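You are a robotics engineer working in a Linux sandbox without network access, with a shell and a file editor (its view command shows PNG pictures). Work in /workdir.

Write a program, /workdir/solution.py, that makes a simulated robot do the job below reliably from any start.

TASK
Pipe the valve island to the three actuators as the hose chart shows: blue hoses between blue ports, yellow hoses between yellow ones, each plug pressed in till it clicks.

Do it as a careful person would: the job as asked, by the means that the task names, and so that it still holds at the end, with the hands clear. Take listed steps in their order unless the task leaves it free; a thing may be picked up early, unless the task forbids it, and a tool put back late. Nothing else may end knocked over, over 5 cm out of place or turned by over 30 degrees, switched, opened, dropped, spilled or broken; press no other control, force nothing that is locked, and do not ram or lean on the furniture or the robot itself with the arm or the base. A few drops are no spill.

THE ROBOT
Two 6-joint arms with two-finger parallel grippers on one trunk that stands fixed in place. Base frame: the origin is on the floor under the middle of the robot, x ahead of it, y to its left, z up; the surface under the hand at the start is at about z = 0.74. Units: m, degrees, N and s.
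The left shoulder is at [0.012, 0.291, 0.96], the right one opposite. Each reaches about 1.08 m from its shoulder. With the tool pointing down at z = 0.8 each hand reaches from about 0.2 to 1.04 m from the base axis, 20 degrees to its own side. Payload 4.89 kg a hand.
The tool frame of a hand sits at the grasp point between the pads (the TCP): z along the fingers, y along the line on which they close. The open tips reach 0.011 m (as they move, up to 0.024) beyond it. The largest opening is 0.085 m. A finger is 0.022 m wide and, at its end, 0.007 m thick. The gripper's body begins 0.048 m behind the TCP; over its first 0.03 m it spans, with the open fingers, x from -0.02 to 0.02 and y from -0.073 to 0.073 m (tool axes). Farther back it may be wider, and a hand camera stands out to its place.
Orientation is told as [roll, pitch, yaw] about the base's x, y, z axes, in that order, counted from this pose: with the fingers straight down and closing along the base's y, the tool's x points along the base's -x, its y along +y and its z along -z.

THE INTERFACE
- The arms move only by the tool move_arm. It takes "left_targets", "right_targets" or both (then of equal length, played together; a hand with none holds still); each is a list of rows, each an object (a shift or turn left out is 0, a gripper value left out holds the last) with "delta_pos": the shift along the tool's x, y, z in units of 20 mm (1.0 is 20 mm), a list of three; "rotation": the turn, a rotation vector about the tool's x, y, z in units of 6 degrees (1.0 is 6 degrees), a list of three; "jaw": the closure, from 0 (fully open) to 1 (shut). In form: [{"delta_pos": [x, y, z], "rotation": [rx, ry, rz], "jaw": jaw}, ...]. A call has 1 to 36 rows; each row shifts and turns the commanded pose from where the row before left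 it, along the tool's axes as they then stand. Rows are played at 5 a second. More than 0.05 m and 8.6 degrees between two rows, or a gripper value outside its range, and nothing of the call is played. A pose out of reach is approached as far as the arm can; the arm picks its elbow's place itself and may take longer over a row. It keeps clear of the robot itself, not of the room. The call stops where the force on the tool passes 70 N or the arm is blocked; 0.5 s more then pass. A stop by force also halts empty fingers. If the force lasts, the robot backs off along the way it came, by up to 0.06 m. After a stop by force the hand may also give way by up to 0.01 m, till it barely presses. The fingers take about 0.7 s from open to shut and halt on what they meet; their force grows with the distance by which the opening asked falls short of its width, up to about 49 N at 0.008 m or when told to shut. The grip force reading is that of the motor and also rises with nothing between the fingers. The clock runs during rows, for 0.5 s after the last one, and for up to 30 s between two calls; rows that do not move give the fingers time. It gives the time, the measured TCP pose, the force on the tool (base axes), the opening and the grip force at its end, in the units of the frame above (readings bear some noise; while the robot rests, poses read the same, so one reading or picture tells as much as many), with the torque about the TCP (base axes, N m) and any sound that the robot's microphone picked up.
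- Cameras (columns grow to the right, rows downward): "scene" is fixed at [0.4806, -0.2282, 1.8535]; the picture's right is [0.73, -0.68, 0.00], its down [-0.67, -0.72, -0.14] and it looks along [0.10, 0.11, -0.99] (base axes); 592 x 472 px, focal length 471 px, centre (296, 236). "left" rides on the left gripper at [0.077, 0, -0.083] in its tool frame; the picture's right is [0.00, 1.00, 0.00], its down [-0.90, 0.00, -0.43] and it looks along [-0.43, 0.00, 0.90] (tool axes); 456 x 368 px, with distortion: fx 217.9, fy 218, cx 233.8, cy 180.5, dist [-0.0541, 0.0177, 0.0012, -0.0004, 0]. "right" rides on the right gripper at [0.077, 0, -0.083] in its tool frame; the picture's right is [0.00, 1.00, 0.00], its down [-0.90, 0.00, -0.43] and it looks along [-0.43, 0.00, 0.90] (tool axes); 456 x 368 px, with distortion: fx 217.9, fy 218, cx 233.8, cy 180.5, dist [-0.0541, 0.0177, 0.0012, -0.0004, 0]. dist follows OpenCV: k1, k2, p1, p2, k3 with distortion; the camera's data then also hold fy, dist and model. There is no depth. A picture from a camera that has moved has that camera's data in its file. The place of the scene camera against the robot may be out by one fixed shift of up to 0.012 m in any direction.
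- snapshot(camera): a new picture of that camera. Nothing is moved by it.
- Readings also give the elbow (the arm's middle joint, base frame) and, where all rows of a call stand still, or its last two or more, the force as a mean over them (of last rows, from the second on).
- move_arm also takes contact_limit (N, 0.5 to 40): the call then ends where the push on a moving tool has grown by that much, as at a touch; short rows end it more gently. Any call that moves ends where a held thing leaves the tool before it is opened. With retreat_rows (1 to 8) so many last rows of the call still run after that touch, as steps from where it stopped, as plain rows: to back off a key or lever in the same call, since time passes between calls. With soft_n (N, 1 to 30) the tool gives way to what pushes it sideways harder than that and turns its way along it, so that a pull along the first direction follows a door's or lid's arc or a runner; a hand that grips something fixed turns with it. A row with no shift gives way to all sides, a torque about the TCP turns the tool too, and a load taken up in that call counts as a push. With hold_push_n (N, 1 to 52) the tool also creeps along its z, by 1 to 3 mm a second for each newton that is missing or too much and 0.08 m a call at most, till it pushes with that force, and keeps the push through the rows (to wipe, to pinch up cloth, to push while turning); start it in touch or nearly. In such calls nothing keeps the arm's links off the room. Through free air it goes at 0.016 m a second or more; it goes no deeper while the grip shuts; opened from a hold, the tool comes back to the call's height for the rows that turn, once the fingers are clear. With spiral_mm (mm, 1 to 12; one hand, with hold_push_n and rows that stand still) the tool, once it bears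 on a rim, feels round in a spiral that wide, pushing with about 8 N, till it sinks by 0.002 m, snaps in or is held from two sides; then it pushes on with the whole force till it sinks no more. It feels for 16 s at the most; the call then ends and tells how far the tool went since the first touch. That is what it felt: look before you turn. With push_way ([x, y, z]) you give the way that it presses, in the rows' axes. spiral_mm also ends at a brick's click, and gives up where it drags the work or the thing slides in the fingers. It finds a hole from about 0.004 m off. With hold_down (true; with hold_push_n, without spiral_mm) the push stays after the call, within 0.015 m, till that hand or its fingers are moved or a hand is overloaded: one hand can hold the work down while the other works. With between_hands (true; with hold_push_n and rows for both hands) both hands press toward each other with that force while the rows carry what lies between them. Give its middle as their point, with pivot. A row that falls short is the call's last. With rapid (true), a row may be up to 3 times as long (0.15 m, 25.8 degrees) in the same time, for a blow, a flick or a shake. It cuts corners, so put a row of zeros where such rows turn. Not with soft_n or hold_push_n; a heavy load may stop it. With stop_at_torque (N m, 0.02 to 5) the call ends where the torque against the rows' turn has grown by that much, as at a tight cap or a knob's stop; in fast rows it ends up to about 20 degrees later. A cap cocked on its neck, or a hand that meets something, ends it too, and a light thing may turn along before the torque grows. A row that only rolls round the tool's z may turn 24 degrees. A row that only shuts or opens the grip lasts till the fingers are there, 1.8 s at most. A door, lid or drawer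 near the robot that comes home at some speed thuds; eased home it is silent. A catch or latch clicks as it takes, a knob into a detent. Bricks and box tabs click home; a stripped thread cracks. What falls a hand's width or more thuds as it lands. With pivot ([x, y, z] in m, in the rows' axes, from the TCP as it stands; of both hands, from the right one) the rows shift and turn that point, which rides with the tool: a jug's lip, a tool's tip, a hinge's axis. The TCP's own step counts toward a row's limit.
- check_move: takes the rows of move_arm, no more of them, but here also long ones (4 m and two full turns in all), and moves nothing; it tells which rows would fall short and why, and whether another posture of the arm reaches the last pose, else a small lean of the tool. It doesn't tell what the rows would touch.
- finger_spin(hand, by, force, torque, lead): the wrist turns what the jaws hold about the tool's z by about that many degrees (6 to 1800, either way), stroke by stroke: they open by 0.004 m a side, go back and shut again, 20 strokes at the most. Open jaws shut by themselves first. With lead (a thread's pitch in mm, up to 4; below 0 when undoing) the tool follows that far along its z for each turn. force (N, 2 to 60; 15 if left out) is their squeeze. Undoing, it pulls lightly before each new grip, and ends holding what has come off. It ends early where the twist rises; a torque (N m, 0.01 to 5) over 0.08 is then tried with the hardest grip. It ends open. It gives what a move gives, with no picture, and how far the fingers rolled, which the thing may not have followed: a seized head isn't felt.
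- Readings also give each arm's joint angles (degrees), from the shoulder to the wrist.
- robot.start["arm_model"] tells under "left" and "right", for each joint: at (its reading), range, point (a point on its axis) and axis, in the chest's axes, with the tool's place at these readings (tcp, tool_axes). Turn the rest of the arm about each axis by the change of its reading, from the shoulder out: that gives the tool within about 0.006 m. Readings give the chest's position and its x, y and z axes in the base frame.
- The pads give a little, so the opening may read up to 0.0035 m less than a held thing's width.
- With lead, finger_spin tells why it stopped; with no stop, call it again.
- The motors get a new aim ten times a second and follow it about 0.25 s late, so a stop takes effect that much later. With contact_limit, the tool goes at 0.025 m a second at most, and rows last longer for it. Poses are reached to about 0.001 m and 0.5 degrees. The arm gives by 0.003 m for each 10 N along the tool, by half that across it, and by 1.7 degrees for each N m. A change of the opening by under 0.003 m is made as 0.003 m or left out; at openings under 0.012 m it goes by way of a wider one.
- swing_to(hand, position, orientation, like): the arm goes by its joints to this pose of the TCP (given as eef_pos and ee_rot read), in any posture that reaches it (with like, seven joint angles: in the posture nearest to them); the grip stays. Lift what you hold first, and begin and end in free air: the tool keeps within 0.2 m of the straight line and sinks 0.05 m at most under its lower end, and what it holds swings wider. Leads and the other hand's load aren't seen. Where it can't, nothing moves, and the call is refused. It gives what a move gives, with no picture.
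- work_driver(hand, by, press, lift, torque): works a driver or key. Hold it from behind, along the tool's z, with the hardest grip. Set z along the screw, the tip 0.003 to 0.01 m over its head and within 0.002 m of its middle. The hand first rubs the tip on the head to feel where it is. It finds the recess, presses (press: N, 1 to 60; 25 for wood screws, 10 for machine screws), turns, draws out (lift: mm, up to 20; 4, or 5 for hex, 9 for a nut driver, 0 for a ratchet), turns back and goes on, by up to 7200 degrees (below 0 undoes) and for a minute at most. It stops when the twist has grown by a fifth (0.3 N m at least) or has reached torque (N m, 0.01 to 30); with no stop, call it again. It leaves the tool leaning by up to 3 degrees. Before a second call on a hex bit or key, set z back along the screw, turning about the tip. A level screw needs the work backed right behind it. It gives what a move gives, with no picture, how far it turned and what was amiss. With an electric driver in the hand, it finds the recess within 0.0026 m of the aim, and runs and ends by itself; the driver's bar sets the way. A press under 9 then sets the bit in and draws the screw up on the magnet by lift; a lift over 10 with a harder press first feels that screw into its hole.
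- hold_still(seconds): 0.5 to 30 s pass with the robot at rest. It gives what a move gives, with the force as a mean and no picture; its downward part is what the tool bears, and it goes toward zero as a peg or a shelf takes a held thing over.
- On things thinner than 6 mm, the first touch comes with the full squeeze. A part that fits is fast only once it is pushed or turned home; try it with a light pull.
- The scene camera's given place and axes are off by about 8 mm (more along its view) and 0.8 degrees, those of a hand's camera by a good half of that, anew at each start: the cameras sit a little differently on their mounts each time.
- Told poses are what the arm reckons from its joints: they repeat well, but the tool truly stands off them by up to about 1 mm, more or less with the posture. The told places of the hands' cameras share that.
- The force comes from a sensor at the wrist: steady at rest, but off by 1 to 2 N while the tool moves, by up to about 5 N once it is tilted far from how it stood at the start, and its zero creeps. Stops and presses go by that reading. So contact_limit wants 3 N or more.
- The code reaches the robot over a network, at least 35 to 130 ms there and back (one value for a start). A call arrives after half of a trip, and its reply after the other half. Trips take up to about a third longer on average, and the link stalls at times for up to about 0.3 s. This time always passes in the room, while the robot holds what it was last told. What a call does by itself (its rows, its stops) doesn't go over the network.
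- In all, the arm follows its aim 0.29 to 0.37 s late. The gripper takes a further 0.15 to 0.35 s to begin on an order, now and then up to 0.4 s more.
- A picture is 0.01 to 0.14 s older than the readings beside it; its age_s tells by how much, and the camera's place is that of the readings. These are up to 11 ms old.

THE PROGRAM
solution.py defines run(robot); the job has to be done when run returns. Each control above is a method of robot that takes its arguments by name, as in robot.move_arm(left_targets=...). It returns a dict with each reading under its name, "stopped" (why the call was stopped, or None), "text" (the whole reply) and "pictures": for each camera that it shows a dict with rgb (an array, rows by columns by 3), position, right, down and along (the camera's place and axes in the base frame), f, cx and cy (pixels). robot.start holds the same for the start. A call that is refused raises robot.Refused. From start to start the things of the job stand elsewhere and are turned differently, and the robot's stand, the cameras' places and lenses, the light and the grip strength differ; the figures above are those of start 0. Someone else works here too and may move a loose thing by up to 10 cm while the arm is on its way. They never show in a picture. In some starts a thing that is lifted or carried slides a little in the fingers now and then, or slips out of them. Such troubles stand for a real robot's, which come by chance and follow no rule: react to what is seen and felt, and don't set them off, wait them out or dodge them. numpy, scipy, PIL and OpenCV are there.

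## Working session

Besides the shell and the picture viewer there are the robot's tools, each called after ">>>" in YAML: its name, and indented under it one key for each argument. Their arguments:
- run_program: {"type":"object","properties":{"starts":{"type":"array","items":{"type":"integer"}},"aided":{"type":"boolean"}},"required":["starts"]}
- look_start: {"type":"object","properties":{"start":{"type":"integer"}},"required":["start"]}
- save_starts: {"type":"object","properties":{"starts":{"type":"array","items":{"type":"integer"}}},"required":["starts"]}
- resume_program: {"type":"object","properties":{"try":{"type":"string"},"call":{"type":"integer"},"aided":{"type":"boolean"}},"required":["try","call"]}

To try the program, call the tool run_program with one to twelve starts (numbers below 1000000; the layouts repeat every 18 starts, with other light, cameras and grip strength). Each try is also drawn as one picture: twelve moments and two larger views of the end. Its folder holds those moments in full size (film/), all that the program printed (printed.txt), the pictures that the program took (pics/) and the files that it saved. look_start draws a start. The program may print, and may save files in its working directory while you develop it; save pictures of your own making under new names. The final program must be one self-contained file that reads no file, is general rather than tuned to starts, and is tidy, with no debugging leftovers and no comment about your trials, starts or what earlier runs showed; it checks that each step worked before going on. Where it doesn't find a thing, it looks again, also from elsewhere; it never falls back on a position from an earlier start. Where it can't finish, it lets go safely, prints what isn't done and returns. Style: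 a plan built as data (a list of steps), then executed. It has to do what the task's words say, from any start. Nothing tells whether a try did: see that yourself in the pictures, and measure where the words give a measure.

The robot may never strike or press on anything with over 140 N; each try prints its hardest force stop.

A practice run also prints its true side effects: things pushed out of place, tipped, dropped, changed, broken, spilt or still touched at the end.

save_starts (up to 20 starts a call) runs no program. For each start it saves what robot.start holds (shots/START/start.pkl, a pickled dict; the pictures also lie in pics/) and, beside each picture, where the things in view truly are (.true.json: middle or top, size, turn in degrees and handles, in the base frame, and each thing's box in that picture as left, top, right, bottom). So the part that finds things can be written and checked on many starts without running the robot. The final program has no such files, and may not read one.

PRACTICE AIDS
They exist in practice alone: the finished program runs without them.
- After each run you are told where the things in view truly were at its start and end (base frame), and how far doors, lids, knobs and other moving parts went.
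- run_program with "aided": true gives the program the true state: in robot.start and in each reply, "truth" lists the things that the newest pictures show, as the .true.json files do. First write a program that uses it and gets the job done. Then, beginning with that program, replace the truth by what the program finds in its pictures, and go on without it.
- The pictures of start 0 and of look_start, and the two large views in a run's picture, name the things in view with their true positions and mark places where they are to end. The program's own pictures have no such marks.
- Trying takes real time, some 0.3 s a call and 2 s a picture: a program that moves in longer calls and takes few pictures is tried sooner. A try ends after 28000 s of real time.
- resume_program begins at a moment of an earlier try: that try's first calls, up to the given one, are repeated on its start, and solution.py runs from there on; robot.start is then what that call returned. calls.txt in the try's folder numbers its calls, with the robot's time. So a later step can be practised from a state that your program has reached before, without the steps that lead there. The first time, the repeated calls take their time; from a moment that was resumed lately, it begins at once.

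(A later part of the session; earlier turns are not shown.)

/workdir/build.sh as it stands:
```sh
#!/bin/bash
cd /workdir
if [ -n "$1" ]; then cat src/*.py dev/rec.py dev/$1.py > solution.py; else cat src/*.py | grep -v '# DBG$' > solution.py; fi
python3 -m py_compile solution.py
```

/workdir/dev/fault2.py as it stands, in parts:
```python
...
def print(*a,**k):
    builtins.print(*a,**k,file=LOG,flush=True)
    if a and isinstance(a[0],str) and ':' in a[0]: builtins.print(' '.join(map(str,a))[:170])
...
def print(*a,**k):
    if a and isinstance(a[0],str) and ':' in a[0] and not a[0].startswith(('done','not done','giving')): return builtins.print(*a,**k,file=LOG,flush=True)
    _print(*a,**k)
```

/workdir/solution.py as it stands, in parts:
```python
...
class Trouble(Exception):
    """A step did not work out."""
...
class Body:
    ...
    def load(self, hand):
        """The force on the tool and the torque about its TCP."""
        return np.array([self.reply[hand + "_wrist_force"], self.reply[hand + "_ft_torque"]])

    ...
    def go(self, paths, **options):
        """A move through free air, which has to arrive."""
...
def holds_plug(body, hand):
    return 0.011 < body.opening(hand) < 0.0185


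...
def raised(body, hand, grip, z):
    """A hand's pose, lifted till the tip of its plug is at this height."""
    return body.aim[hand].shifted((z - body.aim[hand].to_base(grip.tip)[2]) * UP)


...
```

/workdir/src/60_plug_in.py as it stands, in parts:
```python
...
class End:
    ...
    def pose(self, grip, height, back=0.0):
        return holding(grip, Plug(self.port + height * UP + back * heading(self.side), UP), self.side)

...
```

```bash
cd /workdir && cat src/50_fetch.py
```

```text
# -------------------------------------------- getting both ends into the hands

GRIP_LEAN = 50
SAFE_Z = 1.06
HANG_Z = 1.025
CARRY_Z = 0.975
CLEAR_Z = 1.22
FRONT_LINE = -0.105
GRIP_OPENING = 0.032
OUTLOOK = (0.07, 0.055)  # how far over and behind a lying plug the hand stands to look at it
# Balls (centre in the tool frame, radius) that enclose a hand, its camera and the wrist.
HAND_BALLS = np.array([(0, y, z, r) for y, z, r in ((0.018, 0.012, 0.013), (0.024, -0.02, 0.016), (0.04, -0.06, 0.022),
                                                    (0, -0.1, 0.045), (0, -0.16, 0.045), (0, -0.25, 0.07))
                       for y in {y, -y}] + [(0.08, 0, -0.09, 0.03)])


@dataclass
class Manner:
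    """A way to hold a hose up by one end, and where its other end then hangs."""
    height: float
    outboard: float
    tilt: float
    span: float
    drop: float
    scatter: float


# Low for a straight hose; above everything, with a wider search, for one that has kept a bend.
MANNERS = (Manner(HANG_Z, 0.0, 20, 0.155, 0.225, 0.09), Manner(CLEAR_Z, 0.15, 55, 0.19, 0.25, 0.17),
           Manner(CLEAR_Z, 0.05, 20, 0.12, 0.19, 0.17))


def grip_at(lean, depth):
    """A plug in the tool frame, taken at this lean with its axis so deep inside the pads' corner."""
    t = np.radians(lean)
    back, inward = -np.array([np.cos(t), 0, np.sin(t)]), np.array([np.sin(t), 0, -np.cos(t)])
    return Plug(np.array([-0.011, 0, 0.0245]) + depth * inward - np.interp(lean, (20, 50), (0.035, 0.03)) * back, back)


USUAL_GRIP = grip_at(GRIP_LEAN, 0.009)
AIR_GRIP = grip_at(GRIP_LEAN, 0.0105)


def holding(grip, plug, camera_side):
    """The hand pose that brings a gripped plug to a place, with the camera toward an azimuth."""
    rot = attitude(camera_side, 0)
    here, there = grip.back, plug.back @ rot
    rot = rot @ turn([0, np.arctan2(there[0], there[2]) - np.arctan2(here[0], here[2]), 0])
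    rot = turn(np.cross(rot @ grip.back, plug.back)) @ rot
    return Pose(plug.tip - rot @ grip.tip, rot)


def ready(bench, hand):
    return Pose(bench.place(FRONT_LINE - 0.02, 0.36 * SIDE[hand], SAFE_Z), attitude(mirrored(hand, 130), -25))


def travel(body, goals, width=None):
    """Takes empty hands to poses, over the top of everything."""
    paths = {}
    for hand, goal in goals.items():
        start = body.aim[hand]
        paths[hand] = [pose.shifted(max(SAFE_Z - pose.pos[2], 0) * UP) for pose in (start, goal)] + [goal]
    body.go(paths, step=0.048, width=width and dict.fromkeys(goals, width))


def holds_hose(body, hand):
    return 0.003 < body.opening(hand) < 0.0185


def holds_plug(body, hand):
    return 0.011 < body.opening(hand) < 0.0185


def lying(plug):
    return np.array([3000 * (plug.sleeve[2] - TABLE_Z - 0.007), 30 * plug.back[2]])


def loose_plugs(view, bench, colour, middle, half_x, half_y):
    """The plugs of a colour that lie on the bench round a place."""
    grid = level_grid([middle[0], middle[1], TABLE_Z + 0.0075], half_x, half_y, 0.0015)
    plugs = []
    for guess, score in scan_for_plugs(view, colour, grid, np.arange(0, 360, 10))[:14]:
        if score > 0.52 and not bench.hides(view.camera.pos, guess.sleeve):
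            plug, match = fit_plug([view], colour, guess, prior=lying)
            if match > 0.78 and all(length(plug.sleeve - other.sleeve) > 0.01 for other in plugs):
                plugs.append(plug)
    return plugs


def room_beside(view, plug):
    """How far from a lying plug's axis the bench is free of hoses, on its more crowded side."""
    aside = np.cross(plug.back, UP)
    offsets = np.arange(0.011, 0.031, 0.001)
    lengthwise = plug.at(np.arange(0.018, 0.043, 0.002)[:, None]) - 0.003 * UP
    hoses = view.tint["blue"] + view.tint["yellow"]
    taken = np.max([view.sample(hoses, lengthwise[None] + sign * offsets[:, None, None] * aside).max(axis=1)
                    for sign in (-1, 1)], axis=0) > 0.6
    taken[:2] = False
    return offsets[taken.argmax()] if taken.any() else offsets[-1]


def over(plug, lean, height, back=0.0):
    """The pose of a hand that takes a lying plug, raised by a height and drawn back along the hose."""
    level = Plug(plug.tip + height * UP + back * plug.back, unit(plug.back * [1, 1, 0]))
    return holding(grip_at(lean, 0.007), level, azimuth(-plug.back))


def elbow_room(bench, pose):
    """How far a hand at this pose stays from the fixed things and the fitted hoses."""
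    return (bench.clearance(pose.to_base(HAND_BALLS[:, :3])) - HAND_BALLS[:, 3]).min()


def pick_options(view, bench, plugs):
    """Ways to take one of these plugs, cheapest first, as (cost, hand, lean, plug)."""
    options = []
    for plug, lean, hand in itertools.product(plugs, (GRIP_LEAN, 20), HANDS):
        side = azimuth(-plug.back)
        clearance = min(elbow_room(bench, over(plug, lean, height)) for height in (0, 0.07))
        place = bench.frame.to_tool(plug.sleeve)
        awry = abs((mirrored(hand, side) - 110 + 180) % 360 - 180)
        if clearance > -0.004 and abs(side - 180) < 150:
            cost = (300 * max(0.025 - room_beside(view, plug), 0) + 100 * max(0.012 - clearance, 0)
                    + 1.5 * (lean != GRIP_LEAN) + max(awry - 40, 0) / 40
                    + 4 * max(0.25 - SIDE[hand] * place[1], 0) - 2 * place[0])
            options.append((cost, hand, lean, plug))
    return sorted(options, key=lambda option: option[0])


def choose_plug(body, bench, colour, shunned):
    """Looks over the bench and chooses a loose plug, the hand to take it and its lean."""
    first = "left" if colour == "blue" else "right"
    options = []
    for hand, ahead, left, z in ((first, -0.01, 0.36, 1.03), (OTHER[first], -0.01, 0.36, 1.03),
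                                 (first, -0.06, 0.05, SAFE_Z), (first, 0.1, 0.45, SAFE_Z),
                                 (OTHER[first], 0.1, 0.45, SAFE_Z)):
        station = body.within_reach(hand, Pose(bench.place(ahead, left * SIDE[hand], z), attitude(180, 10)))
        travel(body, {hand: station, OTHER[hand]: ready(bench, OTHER[hand])}, GRIP_OPENING)
        view = body.look(hand)
        plugs = loose_plugs(view, bench, colour, station.pos, 0.24, 0.36)
        options += [(cost + 2 * sum(length(plug.sleeve - place) < 0.015 for place in shunned), taker, lean, plug)
                    for cost, taker, lean, plug in pick_options(view, bench, plugs)]
        options.sort(key=lambda option: option[0])
        if options and options[0][0] < 3:
            break
    for _, hand, lean, plug in options:
        if all(body.reaches(hand, over(plug, lean, *offset)) for offset in ((0, 0), (0.07, 0), OUTLOOK)):
            return hand, lean, plug
    raise Trouble(f"no {colour} plug lies within reach")


def pick(body, bench, colour, shunned):
    """Takes a plug off the bench; gives the hand and the plug's place in it."""
    hand, lean, plug = choose_plug(body, bench, colour, shunned)
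    print(" pick", hand, lean, plug.sleeve[:2].round(3), round(azimuth(-plug.back)))  # DBG
    shunned.append(plug.sleeve)
    travel(body, {hand: over(plug, lean, *OUTLOOK), OTHER[hand]: ready(bench, OTHER[hand])}, GRIP_OPENING)
    view = body.look(hand)
    near = [found for found in loose_plugs(view, bench, colour, plug.sleeve, 0.05, 0.05)
            if length(found.sleeve - plug.sleeve) < 0.015 and angle_between(found.back, plug.back) < 25]
    if not near:
        raise Trouble("the plug is no longer where it lay")
    plug = near[0]
    width = float(np.clip(2 * (room_beside(view, plug) - 0.009), 0.023, GRIP_OPENING))
    body.go({hand: [over(plug, lean, 0.016)]}, width={hand: width})
    seen, match = fit_plug([body.look(hand)], colour, plug, prior=lying)
    if match < 0.6 or length(seen.sleeve - plug.sleeve) > 0.006:
        body.go({hand: [over(plug, lean, 0.07)]})
        raise Trouble("the plug is not between the fingers")
    body.move({hand: [over(plug, lean, 0.009), over(plug, lean, -0.003)]}, step=0.005, contact_limit=5)
    height = body.pose(hand).pos[2] - over(plug, lean, 0).pos[2]
    if height < 0.004:
        body.move({hand: [over(plug, lean, max(height, -0.001) + 0.0013)]}, rest=0)
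        body.set_jaws(hand, 0)
        body.go({hand: [over(plug, lean, 0.05)]}, step=0.015)
        if holds_plug(body, hand):
            return hand, grip_at(lean, 0.007)
    body.set_jaws(hand, GRIP_OPENING)
    body.go({hand: [over(plug, lean, 0.07)]})
    raise Trouble("the plug was not caught")


def raised(body, hand, grip, z):
    """A hand's pose, lifted till the tip of its plug is at this height."""
    return body.aim[hand].shifted((z - body.aim[hand].to_base(grip.tip)[2]) * UP)


def hoisted(body, hand, grip):
    """A hand's pose, lifted so high that the hose's loose end comes clear of the fitted hoses."""
    return body.within_reach(hand, raised(body, hand, grip, CLEAR_Z))


def dangling(bench, hand, grip, place, tilt=20):
    """The pose that holds a plug at a place on the bench so that its hose arches over toward the other hand."""
    side = mirrored(hand, 90)
    return holding(grip, Plug(bench.place(*place), unit(UP - np.tan(np.radians(tilt)) * heading(side))), side)


def hang(body, bench, hand, grip, manner):
    """Holds one end high over the front of the bench; gives where the other end's sleeve should hang."""
    def pose(ahead, left, z):
        return body.within_reach(hand, dangling(bench, hand, grip, (ahead, left, z), manner.tilt))

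    tip = body.aim[hand].to_base(grip.tip)
    ahead, left, _ = bench.frame.to_tool(tip)
    path = [pose(FRONT_LINE, manner.outboard * SIDE[hand], manner.height)]
    if tip[2] > manner.height + 0.05:
        path.insert(0, pose(FRONT_LINE, 0.0, tip[2]))
    elif tip[2] < 0.88 and abs(left) > 0.2:
        path[:0] = [pose(x, left + 0.03 * SIDE[hand], HANG_Z + 0.02) for x in (ahead, FRONT_LINE)]
    body.go({hand: path}, step=0.025)
    if not holds_hose(body, hand):
        raise Trouble("the hose slipped from the fingers")
    return path[-1].to_base(grip.tip) + [0, -manner.span * SIDE[hand], SLEEVE_MIDDLE - manner.drop]


def taking(hand, plug, back=0.0):
    """The pose of a hand that takes a hanging plug, drawn back from it by a distance."""
    pose = holding(AIR_GRIP, plug, mirrored(hand, 105))
    return pose.shifted(back * (np.cross(plug.back, pose.rot[:, 1]) + plug.back / 3))


def in_free_air(bench, pose):
    """Whether a hand at this pose touches neither the bench nor what stands on it."""
    lowest = (pose.to_base(HAND_BALLS[:, :3])[:, 2] - HAND_BALLS[:, 3]).min()
    return lowest > TABLE_Z + 0.01 and elbow_room(bench, pose) > -0.004


def sightings(view, colour, middle, scatter):
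    """What looks like a hanging plug round a place in one picture, as (score, ray to it, its direction as seen)."""
    sight = middle - view.camera.pos
    aside = unit(np.cross(sight, UP))
    flat = level_grid(np.zeros(3), scatter, scatter, 0.001)
    plane = flat[..., :1] * unit(UP + np.cross(aside, unit(sight))) + flat[..., 1:2] * aside
    found = [entry for part in ((1.0,) if scatter < 0.1 else (0.7, 1.0, 1.35))
             for entry in scan_for_plugs(view, colour, view.camera.pos + part * sight + plane, np.arange(-80, 81, 8))]
    seen = []
    for plug, score in sorted(found, key=lambda entry: -entry[1]):
        ray = unit(plug.sleeve - view.camera.pos)
        if all(angle_between(ray, other) > 2 for _, other, _ in seen):
            seen.append((score, ray, plug.back))
    return seen[:10]


def hanging(plug):
    return 3 * plug.back[:2]


def find_hanging(views, bench, colour, middle, scatter):
    """The plug that hangs free round a place, by two pictures."""
    eyes = np.array([view.camera.pos for view in views])
    guesses = []
    for pair in itertools.product(*(sightings(view, colour, middle, scatter) for view in views)):
        scores, rays, backs = map(np.array, zip(*pair))
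        far = np.linalg.lstsq(rays.T * [1, -1], eyes[1] - eyes[0], rcond=None)[0]
        points = eyes + far[:, None] * rays
        sleeve = points.mean(axis=0)
        if (length(points[0] - points[1]) < 0.012 and length(sleeve - middle) < scatter
                and bench.clearance(sleeve[None])[0] > 0.025):
            normals = unit(np.cross(rays, backs))
            back = unit(np.linalg.solve(normals.T @ normals + 0.05 * np.eye(3), backs.sum(axis=0)))
            guesses += [(scores.sum(), Plug(sleeve - SLEEVE_MIDDLE * way, way)) for way in (UP, back)]
    best, plug = 0.55, None
    for _, guess in sorted(guesses, key=lambda entry: -entry[0])[:6]:
        fitted, match = fit_plug(views, colour, guess, prior=hanging)
        if match > best and fitted.back[2] > 0.25 and in_free_air(bench, taking(views[0].hand, fitted)):
            best, plug = match, fitted
    return plug


def sight_hanging(body, bench, hand, colour, expected, scatter):
    """Looks at the hanging plug from two sides by turns till it is seen to hang still; gives it or None."""
    views, plug = [], None
    for camera_side in (145, 100, 140, 95, 150, 105, 135, 90):
        middle, within = (plug.sleeve, 0.06) if plug else (expected, scatter)
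        level = viewpoint(middle, mirrored(hand, camera_side), -50, 0.11 + 1.15 * within)
        stations = [level.turned(middle, np.cross(UP, plug.back)), level] if plug else [level]
        station = next((pose for pose in stations if in_free_air(bench, pose) and body.reaches(hand, pose)), None)
        if not station:
            continue
        if views:
            body.go({hand: [station]}, rest=2)
        else:
            travel(body, {hand: station}, 0.04)
        views.append(body.look(hand))
        before, plug = plug, len(views) > 1 and find_hanging(views[-2:], bench, colour, middle, within)
        if before and plug and length(plug.sleeve - before.sleeve) < 0.006:
            return plug
    return None


def take_hanging(body, hand, plug):
    """Takes the plug that hangs from the other hand; tells whether it was caught."""
    body.go({hand: [taking(hand, plug, 0.03)]}, step=0.02, rest=0)
    if not body.move({hand: [taking(hand, plug)]}, step=0.005, contact_limit=12):
        body.set_jaws(hand, 0)
        if holds_plug(body, hand):
            return True
        body.set_jaws(hand, 0.04)
    body.go({hand: [taking(hand, plug, 0.06)]})
    print(" notcaught", end="")  # DBG
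    return False


def between_pads(plug):
    return np.array([6000 * plug.sleeve[1], 60 * plug.back[1]])


def slide(view, colour, grip):
    """How far a held plug seems to its own hand's camera to sit back along its axis, and how well it matches."""
    def on_axis(plug):
        return np.append(20000 * np.cross(plug.sleeve - grip.sleeve, grip.back), 600 * (plug.back - grip.back))

    seen, match = fit_plug([view], colour, grip, view.hand, on_axis)
    return np.array([(seen.tip - grip.tip) @ grip.back, match])


def show_plugs(body, bench, grips):
    """Shows each hand's plug to the other hand's camera; gives each camera's picture."""
    views = {}
    for viewer in sorted(HANDS, key=lambda hand: -body.aim[hand].pos[2]):
        paths = {}
        for hand in HANDS:
            side, ahead, z = (135, -0.005, 0.915) if hand == viewer else (108, 0.005, 0.85)
            tip = bench.place(FRONT_LINE + ahead, 0.045 * SIDE[hand], z)
            paths[hand] = [holding(grips[hand], Plug(tip, UP), mirrored(hand, side))]
        body.go(paths, step=0.025, rest=2)
        views[viewer] = body.look(viewer)
    return views


def fit_to_press(grip):
    """Whether a plug sits so in the fingers that it can be pressed in without their touching the port."""
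    corner = (np.array([0.011, 0, 0.0245]) - grip.tip) @ grip.back
    astray = length(np.cross(grip.sleeve - USUAL_GRIP.sleeve, USUAL_GRIP.back))
    return angle_between(grip.back, USUAL_GRIP.back) < 14 and 0.0095 < corner < 0.026 and astray < 0.009


def side_by_side(body, bench, grips):
    """Brings both ends of a hose together, high over the front of the bench."""
    body.go({hand: [holding(grip, Plug(bench.place(FRONT_LINE, 0.07 * SIDE[hand], 1.0), UP), mirrored(hand, 105))]
             for hand, grip in grips.items()}, step=0.025)


def drop_end(body, hand, grips):
    """Lets one end go, so high that it comes to hang from the other hand."""
    rise = max(1.0 - body.aim[OTHER[hand]].pos[2], 0)
    body.go({h: [body.within_reach(h, body.aim[h].shifted(rise * UP))] for h in HANDS}, step=0.025, rest=0)
    body.set_jaws(hand, 0.04)
    del grips[hand]
    away = -0.06 * body.aim[hand].rot[:, 2] + 0.08 * heading(mirrored(hand, 105))
    body.go({hand: [body.aim[hand].shifted(away)]})


def measure_grips(body, bench, colour, grips):
    """Corrects the grips by sight; gives how each plug then looks to its own hand's camera."""
    views = show_plugs(body, bench, grips)
    sights, poor = {}, []
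    for hand in HANDS:
        seen, match = fit_plug([views[OTHER[hand]]], colour, grips[hand], hand, between_pads)
        print(f" grip {hand[0]} {1000 * body.opening(hand):.1f} fwd {1000 * (seen.tip - grips[hand].tip) @ np.cross([0, 1, 0], seen.back):.1f} up {1000 * (seen.tip - grips[hand].tip) @ seen.back:.1f} {angle_between(seen.back, grips[hand].back):.0f}deg m{match:.2f}", end="")  # DBG
        if length(seen.tip - grips[hand].tip) < 0.004:
            seen = Plug((seen.tip + grips[hand].tip) / 2, unit(seen.back + grips[hand].back))
        clear = match > 0.75 and holds_plug(body, hand) and angle_between(seen.back, USUAL_GRIP.back) < 45
        if clear:
            grips[hand] = seen
        if clear and fit_to_press(seen):
            sights[hand] = slide(views[hand], colour, seen)
        else:
            poor.append(hand)
    if poor:
        if all(holds_plug(body, hand) for hand in HANDS):
            side_by_side(body, bench, grips)
            drop_end(body, min(poor, key=list(grips).index), grips)
        raise Trouble("a plug sits badly in the fingers")
    return sights


def take_other_end(body, bench, colour, grips):
    """Holds up the end that one hand has and takes the other end with the free hand."""
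    (hand, grip), = grips.items()
    taker = OTHER[hand]
    for manner in MANNERS if holds_plug(body, hand) else MANNERS[1:]:
        expected = hang(body, bench, hand, grip, manner)
        plug = sight_hanging(body, bench, taker, colour, expected, manner.scatter)
        print(" hang", hand, MANNERS.index(manner), plug and (1000 * (plug.sleeve - expected)).round(), plug and plug.back.round(2), body.robot.calls)  # DBG
        if plug and take_hanging(body, taker, plug):
            grips[taker] = AIR_GRIP
            if manner.height > HANG_Z and holds_plug(body, hand):
                side_by_side(body, bench, grips)
            return
        travel(body, {taker: ready(bench, taker)})
    raise Trouble("the other end could not be caught")


def fetch(body, bench, colour, grips, shunned):
    """Gets one plug of a hose into each hand."""
    if not grips:
        hand, grips[hand] = pick(body, bench, colour, shunned)
    if len(grips) == 1:
        take_other_end(body, bench, colour, grips)
    for hand in HANDS:
        if not holds_plug(body, hand):
            if all(holds_hose(body, h) for h in HANDS):
                drop_end(body, hand, grips)
            raise Trouble("a plug has slid out of the fingers")
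```

```bash
cd /workdir && cat src/60_plug_in.py src/70_plan.py
```

```text
# -------------------------------------------------------- pressing the plugs in

RELEASE_OPENING = 0.025
TWIST = 7
# Pushes as (force, sideways sway): the first ones, harder ones, and those on the plug's shoulder.
FIRST_PUSHES = ((24, 0.0), (30, 0.001), (30, 0.002), (30, 0.0035))
FIRM_PUSHES = ((36, 0.001), (42, 0.001))
NECK_PUSHES = ((36, 0.0), (44, 0.001), (52, 0.001), (58, 0.001))
GIVE = 0.00053  # of arm and pads together, in m per N
# Where to feel for a hole, as steps (ahead, aside) from where it should be.
PROBES = [(radius * np.cos(a), radius * np.sin(a)) for radius, count in ((0, 1), (0.0022, 6), (0, 1), (0.0043, 10))
          for a in sorted(np.arange(count) * 2 * np.pi / count, key=lambda a: -abs(np.cos(a)))]


@dataclass
class End:
    """One end of a hose: its port, the azimuth from which a hand comes to it, and how far it has got."""
    port: np.ndarray
    side: float
    entered: bool = False
    snapped: bool = False
    unloaded: np.ndarray = None

    def pose(self, grip, height, back=0.0):
        return holding(grip, Plug(self.port + height * UP + back * heading(self.side), UP), self.side)

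    def depth(self, pose, grip):
        return self.port[2] - pose.to_base(grip.tip)[2]


def carry(body, bench, colour, ends, grips, sights):
    """Brings both plugs over their ports, from above the hoses already fitted."""
    z = CARRY_Z if len(bench.arches) else 0.9
    paths = {}
    for hand, end in ends.items():
        grip = grips[hand]
        paths[hand] = [raised(body, hand, grip, z), end.pose(grip, z - end.port[2], 0.03),
                       end.pose(grip, 0.025, 0.015), end.pose(grip, 0.014)]
    body.go(paths, step=0.025, rest=3)
    for hand, end in ends.items():
        end.unloaded = body.load(hand)
        slid, better = slide(body.look(hand), colour, grips[hand]) - sights[hand]
        print(f" hover {hand[0]} {1000 * slid:.1f} {better:.2f}", end="")  # DBG
        if not holds_plug(body, hand) or abs(slid) > 0.0015 or better < -0.35:
            raise Trouble("a plug has slid in the fingers")


def wiggling(pose, end, sway, twist):
    """Poses that sway a plug to all four sides and twist it to and fro about its port."""
    return [pose] + [pose.turned(end.port, np.radians(sign * twist) * UP).shifted(sway * heading(end.side + angle))
                     for angle, sign in ((0, 1), (180, -1), (90, 1), (270, -1))] + [pose]


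def listen(body, end):
    end.snapped = body.heard("snap") or end.snapped


def unload(body, hand, end):
    """Takes the push off a plug."""
    body.move({hand: [body.pose(hand)]}, rest=0)
    listen(body, end)


def enter(body, hand, end, grip):
    """Sets a plug's stem into its port, feeling about for the hole where it lands on the rim."""
    ahead, rim = -heading(end.side), 0.0003
    for forward, aside in PROBES:
        top = end.pose(grip, 0.003).shifted(forward * ahead + aside * np.cross(UP, ahead))
        body.go({hand: [Pose(np.append(body.aim[hand].pos[:2], top.pos[2]), top.rot), top]}, step=0.01, rest=0)
        if not body.move({hand: [top.shifted(-0.022 * UP)]}, step=0.004, contact_limit=6):
            break
        touch = end.depth(body.pose(hand), grip)  # DBG
        body.move({hand: wiggling(body.aim[hand].shifted(-0.007 * UP), end, 0.0022, 0)}, step=0.005)
        depth = end.depth(body.pose(hand), grip)
        print(f" [{1000 * touch:.1f} {1000 * depth:.1f}]", end="")  # DBG
        if not holds_plug(body, hand):
            break
        if depth > rim + 0.002:
            unload(body, hand, end)
            end.entered = True
            print(" in", hand[0], (1000 * (body.pose(hand).pos - end.pose(grip, 0).pos) @ np.array([ahead, np.cross(UP, ahead)]).T).round(1), "snap" * end.snapped)  # DBG
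            return
        rim = min(rim, depth)
    raise Trouble("a plug did not go into its port")


def pressing(body, hand, end, wanted):
    """The aim at which a hand bears down with about this force, eased off what tilts the plug."""
    force, torque = body.load(hand) - end.unloaded
    tilting = torque + np.cross(body.pose(hand).pos - end.port, force)
    ease = np.clip(0.006 * np.cross(tilting, UP), -0.002, 0.002)
    return body.aim[hand].shifted(ease - GIVE * (wanted - force[2]) * UP)


def press(body, hand, end, wanted, sway):
    """Bears down on a plug and twists it, which keeps it from jamming."""
    body.move({hand: [pressing(body, hand, end, wanted)]}, step=0.005, rest=2)
    print(f" {(body.load(hand) - end.unloaded)[0, 2]:.0f}", end="")  # DBG
    body.move({hand: wiggling(pressing(body, hand, end, wanted), end, sway, TWIST)}, step=0.005, rest=2)
    listen(body, end)


def push(body, hand, end, pushes):
    """Presses harder and harder till the plug snaps, and then settles it on the bottom of its port."""
    start = body.pose(hand).pos[2]
    for wanted, sway in pushes:
        if end.snapped or start - body.pose(hand).pos[2] > 0.012:
            break
        press(body, hand, end, wanted, sway)
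        print(f"~{(body.load(hand) - end.unloaded)[0, 2]:.0f}N/{1000 * (start - body.pose(hand).pos[2]):.1f}", end="")  # DBG
    if end.snapped:
        print(" snap", end="")  # DBG
        press(body, hand, end, *FIRST_PUSHES[0])
        print(f"~{(body.load(hand) - end.unloaded)[0, 2]:.0f}N/{1000 * (start - body.pose(hand).pos[2]):.1f}", end="")  # DBG
    unload(body, hand, end)
    print("", hand[0])  # DBG


def push_by_sleeve(body, hand, end, grip):
    """Pushes an entered plug on till it snaps or is deep enough to stand by itself."""
    push(body, hand, end, FIRST_PUSHES)
    print(f" depth {1000 * end.depth(body.pose(hand), grip):.1f}", end="")  # DBG
    if not end.snapped:
        if end.depth(body.pose(hand), grip) < 0.005:
            raise Trouble("a plug is stuck at the mouth of its port")
        push(body, hand, end, FIRM_PUSHES)


def take_neck(body, hand, end):
    """Moves the grip from the sleeve of an entered plug to the crimp just over it."""
    rot, height = attitude(end.side, GRIP_LEAN - 90), 0.031
    for _ in range(4):
        body.set_jaws(hand, RELEASE_OPENING)
        body.go({hand: [Pose(end.port + height * UP - rot @ [0.011, 0, 0.0245], rot)]}, step=0.015, rest=3)
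        end.unloaded = body.load(hand)
        body.set_jaws(hand, 0)
        print(" neck", body.opening(hand), end="")  # DBG
        if not holds_hose(body, hand):
            break
        if 0.0065 < body.opening(hand) < 0.011:
            return
        height += 0.002 if holds_plug(body, hand) else -0.002
    raise Trouble("a plug does not stand in its port")


def press_home(body, ends, grips):
    """Presses the entered plugs till they snap: by the sleeve, and where that is not enough by its shoulder."""
    for hand, end in ends.items():
        push_by_sleeve(body, hand, end, grips[hand])
    for hand, end in ends.items():
        if not end.snapped:
            take_neck(body, hand, end)
            push(body, hand, end, NECK_PUSHES)
            if not end.snapped:
                raise Trouble("a plug did not snap home")


def let_go(body, ends):
    """Opens the fingers and draws the hands back the way they lean."""
    body.send({hand: [{"jaw": jaw_for(RELEASE_OPENING)}] for hand in ends})
    paths = {}
    for hand, end in ends.items():
        clear = body.aim[hand].shifted(0.04 * heading(end.side) + 0.008 * UP)
        paths[hand] = [clear, clear.shifted(0.06 * heading(end.side) + 0.07 * UP)]
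    body.move(paths, step=0.025)


def unplug(body, hand, end, grips):
    """Draws a plug out of its port again, by its sleeve."""
    if not holds_plug(body, hand):
        grips[hand] = AIR_GRIP
        body.set_jaws(hand, RELEASE_OPENING)
        body.move({hand: [end.pose(grips[hand], -SEATED_DEPTH if end.snapped else -0.008)]}, step=0.015)
        body.set_jaws(hand, 0)
    body.move({hand: [body.aim[hand].shifted(0.04 * UP)]}, step=0.004)
    body.heard("snap")
    end.entered = end.snapped = False


def regroup(body, bench, ends, grips):
    """After a mishap, gets the plugs still held clear of the ports and the empty hands out of the way."""
    for hand, end in ends.items():
        if end.entered:
            unplug(body, hand, end, grips)
    for hand in [hand for hand in grips if not holds_hose(body, hand)]:
        del grips[hand]
        body.set_jaws(hand, RELEASE_OPENING)
    lifts, returns = {}, {}
    for hand in HANDS:
        start, grip = body.aim[hand], grips.get(hand)
        over_ports = grip and bench.frame.to_tool(start.to_base(grip.tip))[0] > FRONT_LINE + 0.05
        if not grip:
            lifts[hand] = [start.shifted(max(SAFE_Z - start.pos[2], 0) * UP)]
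            returns[hand] = [ready(bench, hand)]
        elif over_ports and len(grips) == 1:
            lifts[hand] = [hoisted(body, hand, grip)]
        elif over_ports:
            lifts[hand] = [raised(body, hand, grip, CARRY_Z)]
            tip = bench.place(FRONT_LINE, 0.06 * SIDE[hand], CARRY_Z)
            returns[hand] = [holding(grip, Plug(tip, UP), mirrored(hand, 114))]
    for paths in (lifts, returns):
        if paths:
            body.move(paths, step=0.025)
            body.aim.update({hand: body.pose(hand) for hand in paths})
        if not all(holds_hose(body, hand) for hand in grips):
            regroup(body, bench, ends, grips)
            return


def put_down(body, bench, grips):
    """Lays the hose that the hands hold on the bench, beside the island."""
    try:
        if len(grips) == 2:
            drop_end(body, next(iter(grips)), grips)
        for hand, grip in grips.items():
            travel(body, {OTHER[hand]: ready(bench, OTHER[hand])})
            side = mirrored(hand, 90)
            flat = holding(grip, Plug(bench.place(-0.06, 0.4 * SIDE[hand], TABLE_Z), -heading(side)), side)
            high = body.within_reach(hand, dangling(bench, hand, grip, (-0.06, 0.3 * SIDE[hand], CLEAR_Z)))
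            body.go({hand: [hoisted(body, hand, grip), high, flat.shifted(0.06 * UP)]}, step=0.025)
            body.move({hand: [flat.shifted(0.015 * UP)]}, step=0.005, contact_limit=5)
    except Trouble as trouble:
        print(f"while laying a hose down: {trouble}")
    for hand in list(grips):
        body.set_jaws(hand, GRIP_OPENING)
        del grips[hand]


# ---------------------------------------------------------------- the plan

ROUNDS = 2
ATTEMPTS = 8


@dataclass
class Step:
    name: str
    colour: str
    ends: dict


def make_plan(body, bench):
    """The hoses in the order of fitting: the longest, lowest arch first and the middle actuator not last."""
    def span(valve):
        return length((bench.ports[1, bench.wiring[valve]] - bench.ports[0, valve]).mean(axis=0))

    def reachable(hand, port, side):
        for _ in range(5):
            end = End(port, mirrored(hand, side))
            if body.reaches(hand, end.pose(grip_at(GRIP_LEAN, 0.007), 0.99 - port[2], -0.01)):
                break
            side += 10
        return end

    middle = bench.wiring.index(1)
    first, last = sorted(set(range(3)) - {middle}, key=span, reverse=True)
    plan = []
    for valve in (first, middle, last):
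        actuator = bench.wiring[valve]
        far_hand = HANDS[bench.wiring[last if valve == middle else valve] // 2]
        near_hand = OTHER[far_hand]
        for k in sorted(range(2), key=lambda k: SIDE[far_hand] * bench.ports[1, actuator, k, 1]):
            ends = {near_hand: reachable(near_hand, bench.ports[0, valve, k], 170),
                    far_hand: reachable(far_hand, bench.ports[1, actuator, k], 102)}
            plan.append(Step(f"{COLOURS[k]} hose of valve {valve + 1}", COLOURS[k], ends))
    return plan


def attempt(body, bench, step, grips, shunned):
    """Goes through a step once, from whatever the hands hold; tells whether both plugs are home."""
    try:
        fetch(body, bench, step.colour, grips, shunned)
        sights = measure_grips(body, bench, step.colour, grips)
        carry(body, bench, step.colour, step.ends, grips, sights)
        for hand, end in step.ends.items():
            enter(body, hand, end, grips[hand])
        press_home(body, step.ends, grips)
    except Trouble as trouble:
        print(f"{step.name}: {trouble}")
        print(" at call", body.robot.calls)  # DBG
        regroup(body, bench, step.ends, grips)
        return False
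    let_go(body, step.ends)
    bench.add_hose(*(end.port for end in step.ends.values()))
    return True


def fit_hose(body, bench, step):
    """Carries out a step; after several mishaps it lays the hose down and begins anew."""
    print(step.name, body.reply["t"], body.robot.calls)  # DBG
    grips, shunned = {}, []
    for _ in range(ROUNDS):
        if any(attempt(body, bench, step, grips, shunned) for _ in range(ATTEMPTS)):
            return True
        put_down(body, bench, grips)
    return False


def run(robot):
    body = Body(robot)
    undone = ["all hoses"]
    try:
        bench = survey(body)
        plan = make_plan(body, bench)
        undone = [step.name for step in plan]
        for step in plan:
            if fit_hose(body, bench, step):
                undone.remove(step.name)
        travel(body, {hand: ready(bench, hand) for hand in HANDS})
    except Trouble as trouble:
        print(f"giving up: {trouble}")
        robot.move_arm(**{hand + "_targets": [{"jaw": jaw_for(RELEASE_OPENING)}] for hand in HANDS})
    print("not done: " + ", ".join(undone) if undone else "done: all plugs were heard to snap home")
```

```bash
cd /workdir && python3 - <<'EOF'
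p='src/60_plug_in.py'
s=open(p).read()
old='''    paths = {}
    for hand, end in ends.items():
        grip = grips[hand]
        paths[hand] = [raised(body, hand, grip, z), end.pose(grip, z - end.port[2], 0.03),
                       end.pose(grip, 0.025, 0.015), end.pose(grip, 0.014)]
    body.go(paths, step=0.025, rest=3)
    for hand, end in ends.items():
        end.unloaded = body.load(hand)
'''
new='''    body.go({hand: [raised(body, hand, grips[hand], z), end.pose(grips[hand], z - end.port[2], 0.03)]
             for hand, end in ends.items()}, step=0.025)
    if not all(holds_plug(body, hand) for hand in ends):
        raise Trouble("a plug has slid out of the fingers")
    body.go({hand: [end.pose(grips[hand], 0.025, 0.015), end.pose(grips[hand], 0.014)]
             for hand, end in ends.items()}, step=0.025, rest=3)
    for hand, end in ends.items():
        end.unloaded = body.load(hand)
'''
assert old in s
open(p,'w').write(s.replace(old,new))
EOF
./build.sh && python3 - <<'EOF'
import ast,re,collections
src=open('/workdir/solution.py').read()
t=ast.parse(src)
names=collections.Counter()
for n in ast.walk(t):
    if isinstance(n,ast.Name) and isinstance(n.ctx,ast.Load): names[n.id]+=1
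    if isinstance(n,ast.Attribute): names[n.attr]+=1
defs=[]
for n in ast.walk(t):
    if isinstance(n,(ast.FunctionDef,ast.ClassDef)): defs.append(n.name)
for n in t.body:
    if isinstance(n,ast.Assign):
        for x in n.targets:
            if isinstance(x,ast.Name): defs.append(x.id)
print('unused',[d for d in defs if not names[d] and not d.startswith('__')])
# unused locals / args
for f in ast.walk(t):
    if isinstance(f,ast.FunctionDef):
        st={n.id for n in ast.walk(f) if isinstance(n,ast.Name) and isinstance(n.ctx,ast.Store)}|{a.arg for a in f.args.args}
        ld={n.id for n in ast.walk(f) if isinstance(n,ast.Name) and isinstance(n.ctx,ast.Load)}
        u=st-ld-{'_','self'}
        if u: print(f.name,u)
print(max(len(l) for l in src.splitlines()))
print([l for l in src.splitlines() if 'print(' in l])
print([l for l in src.splitlines() if re.search(r'#',l) and '-----' not in l])
print('truth' in src, 'open(' in src, 'DBG' in src)
EOF
mkdir -p bak/031 && cp src/* bak/031/
```

```text
unused ['run']
120
['        print(f"while laying a hose down: {trouble}")', '        print(f"{step.name}: {trouble}")', '        print(f"giving up: {trouble}")', '    print("not done: " + ", ".join(undone) if undone else "done: all plugs were heard to snap home")']
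["# A plug's parts: from and to (counted from its tip), and radius.", 'OUTLOOK = (0.07, 0.055)  # how far over and behind a lying plug the hand stands to look at it', '# Balls (centre in the tool frame, radius) that enclose a hand, its camera and the wrist.', '# Low for a straight hose; above everything, with a wider search, for one that has kept a bend.', "# Pushes as (force, sideways sway): the first ones, harder ones, and those on the plug's shoulder.", 'GIVE = 0.00053  # of arm and pads together, in m per N', '# Where to feel for a hole, as steps (ahead, aside) from where it should be.']
False False False
```

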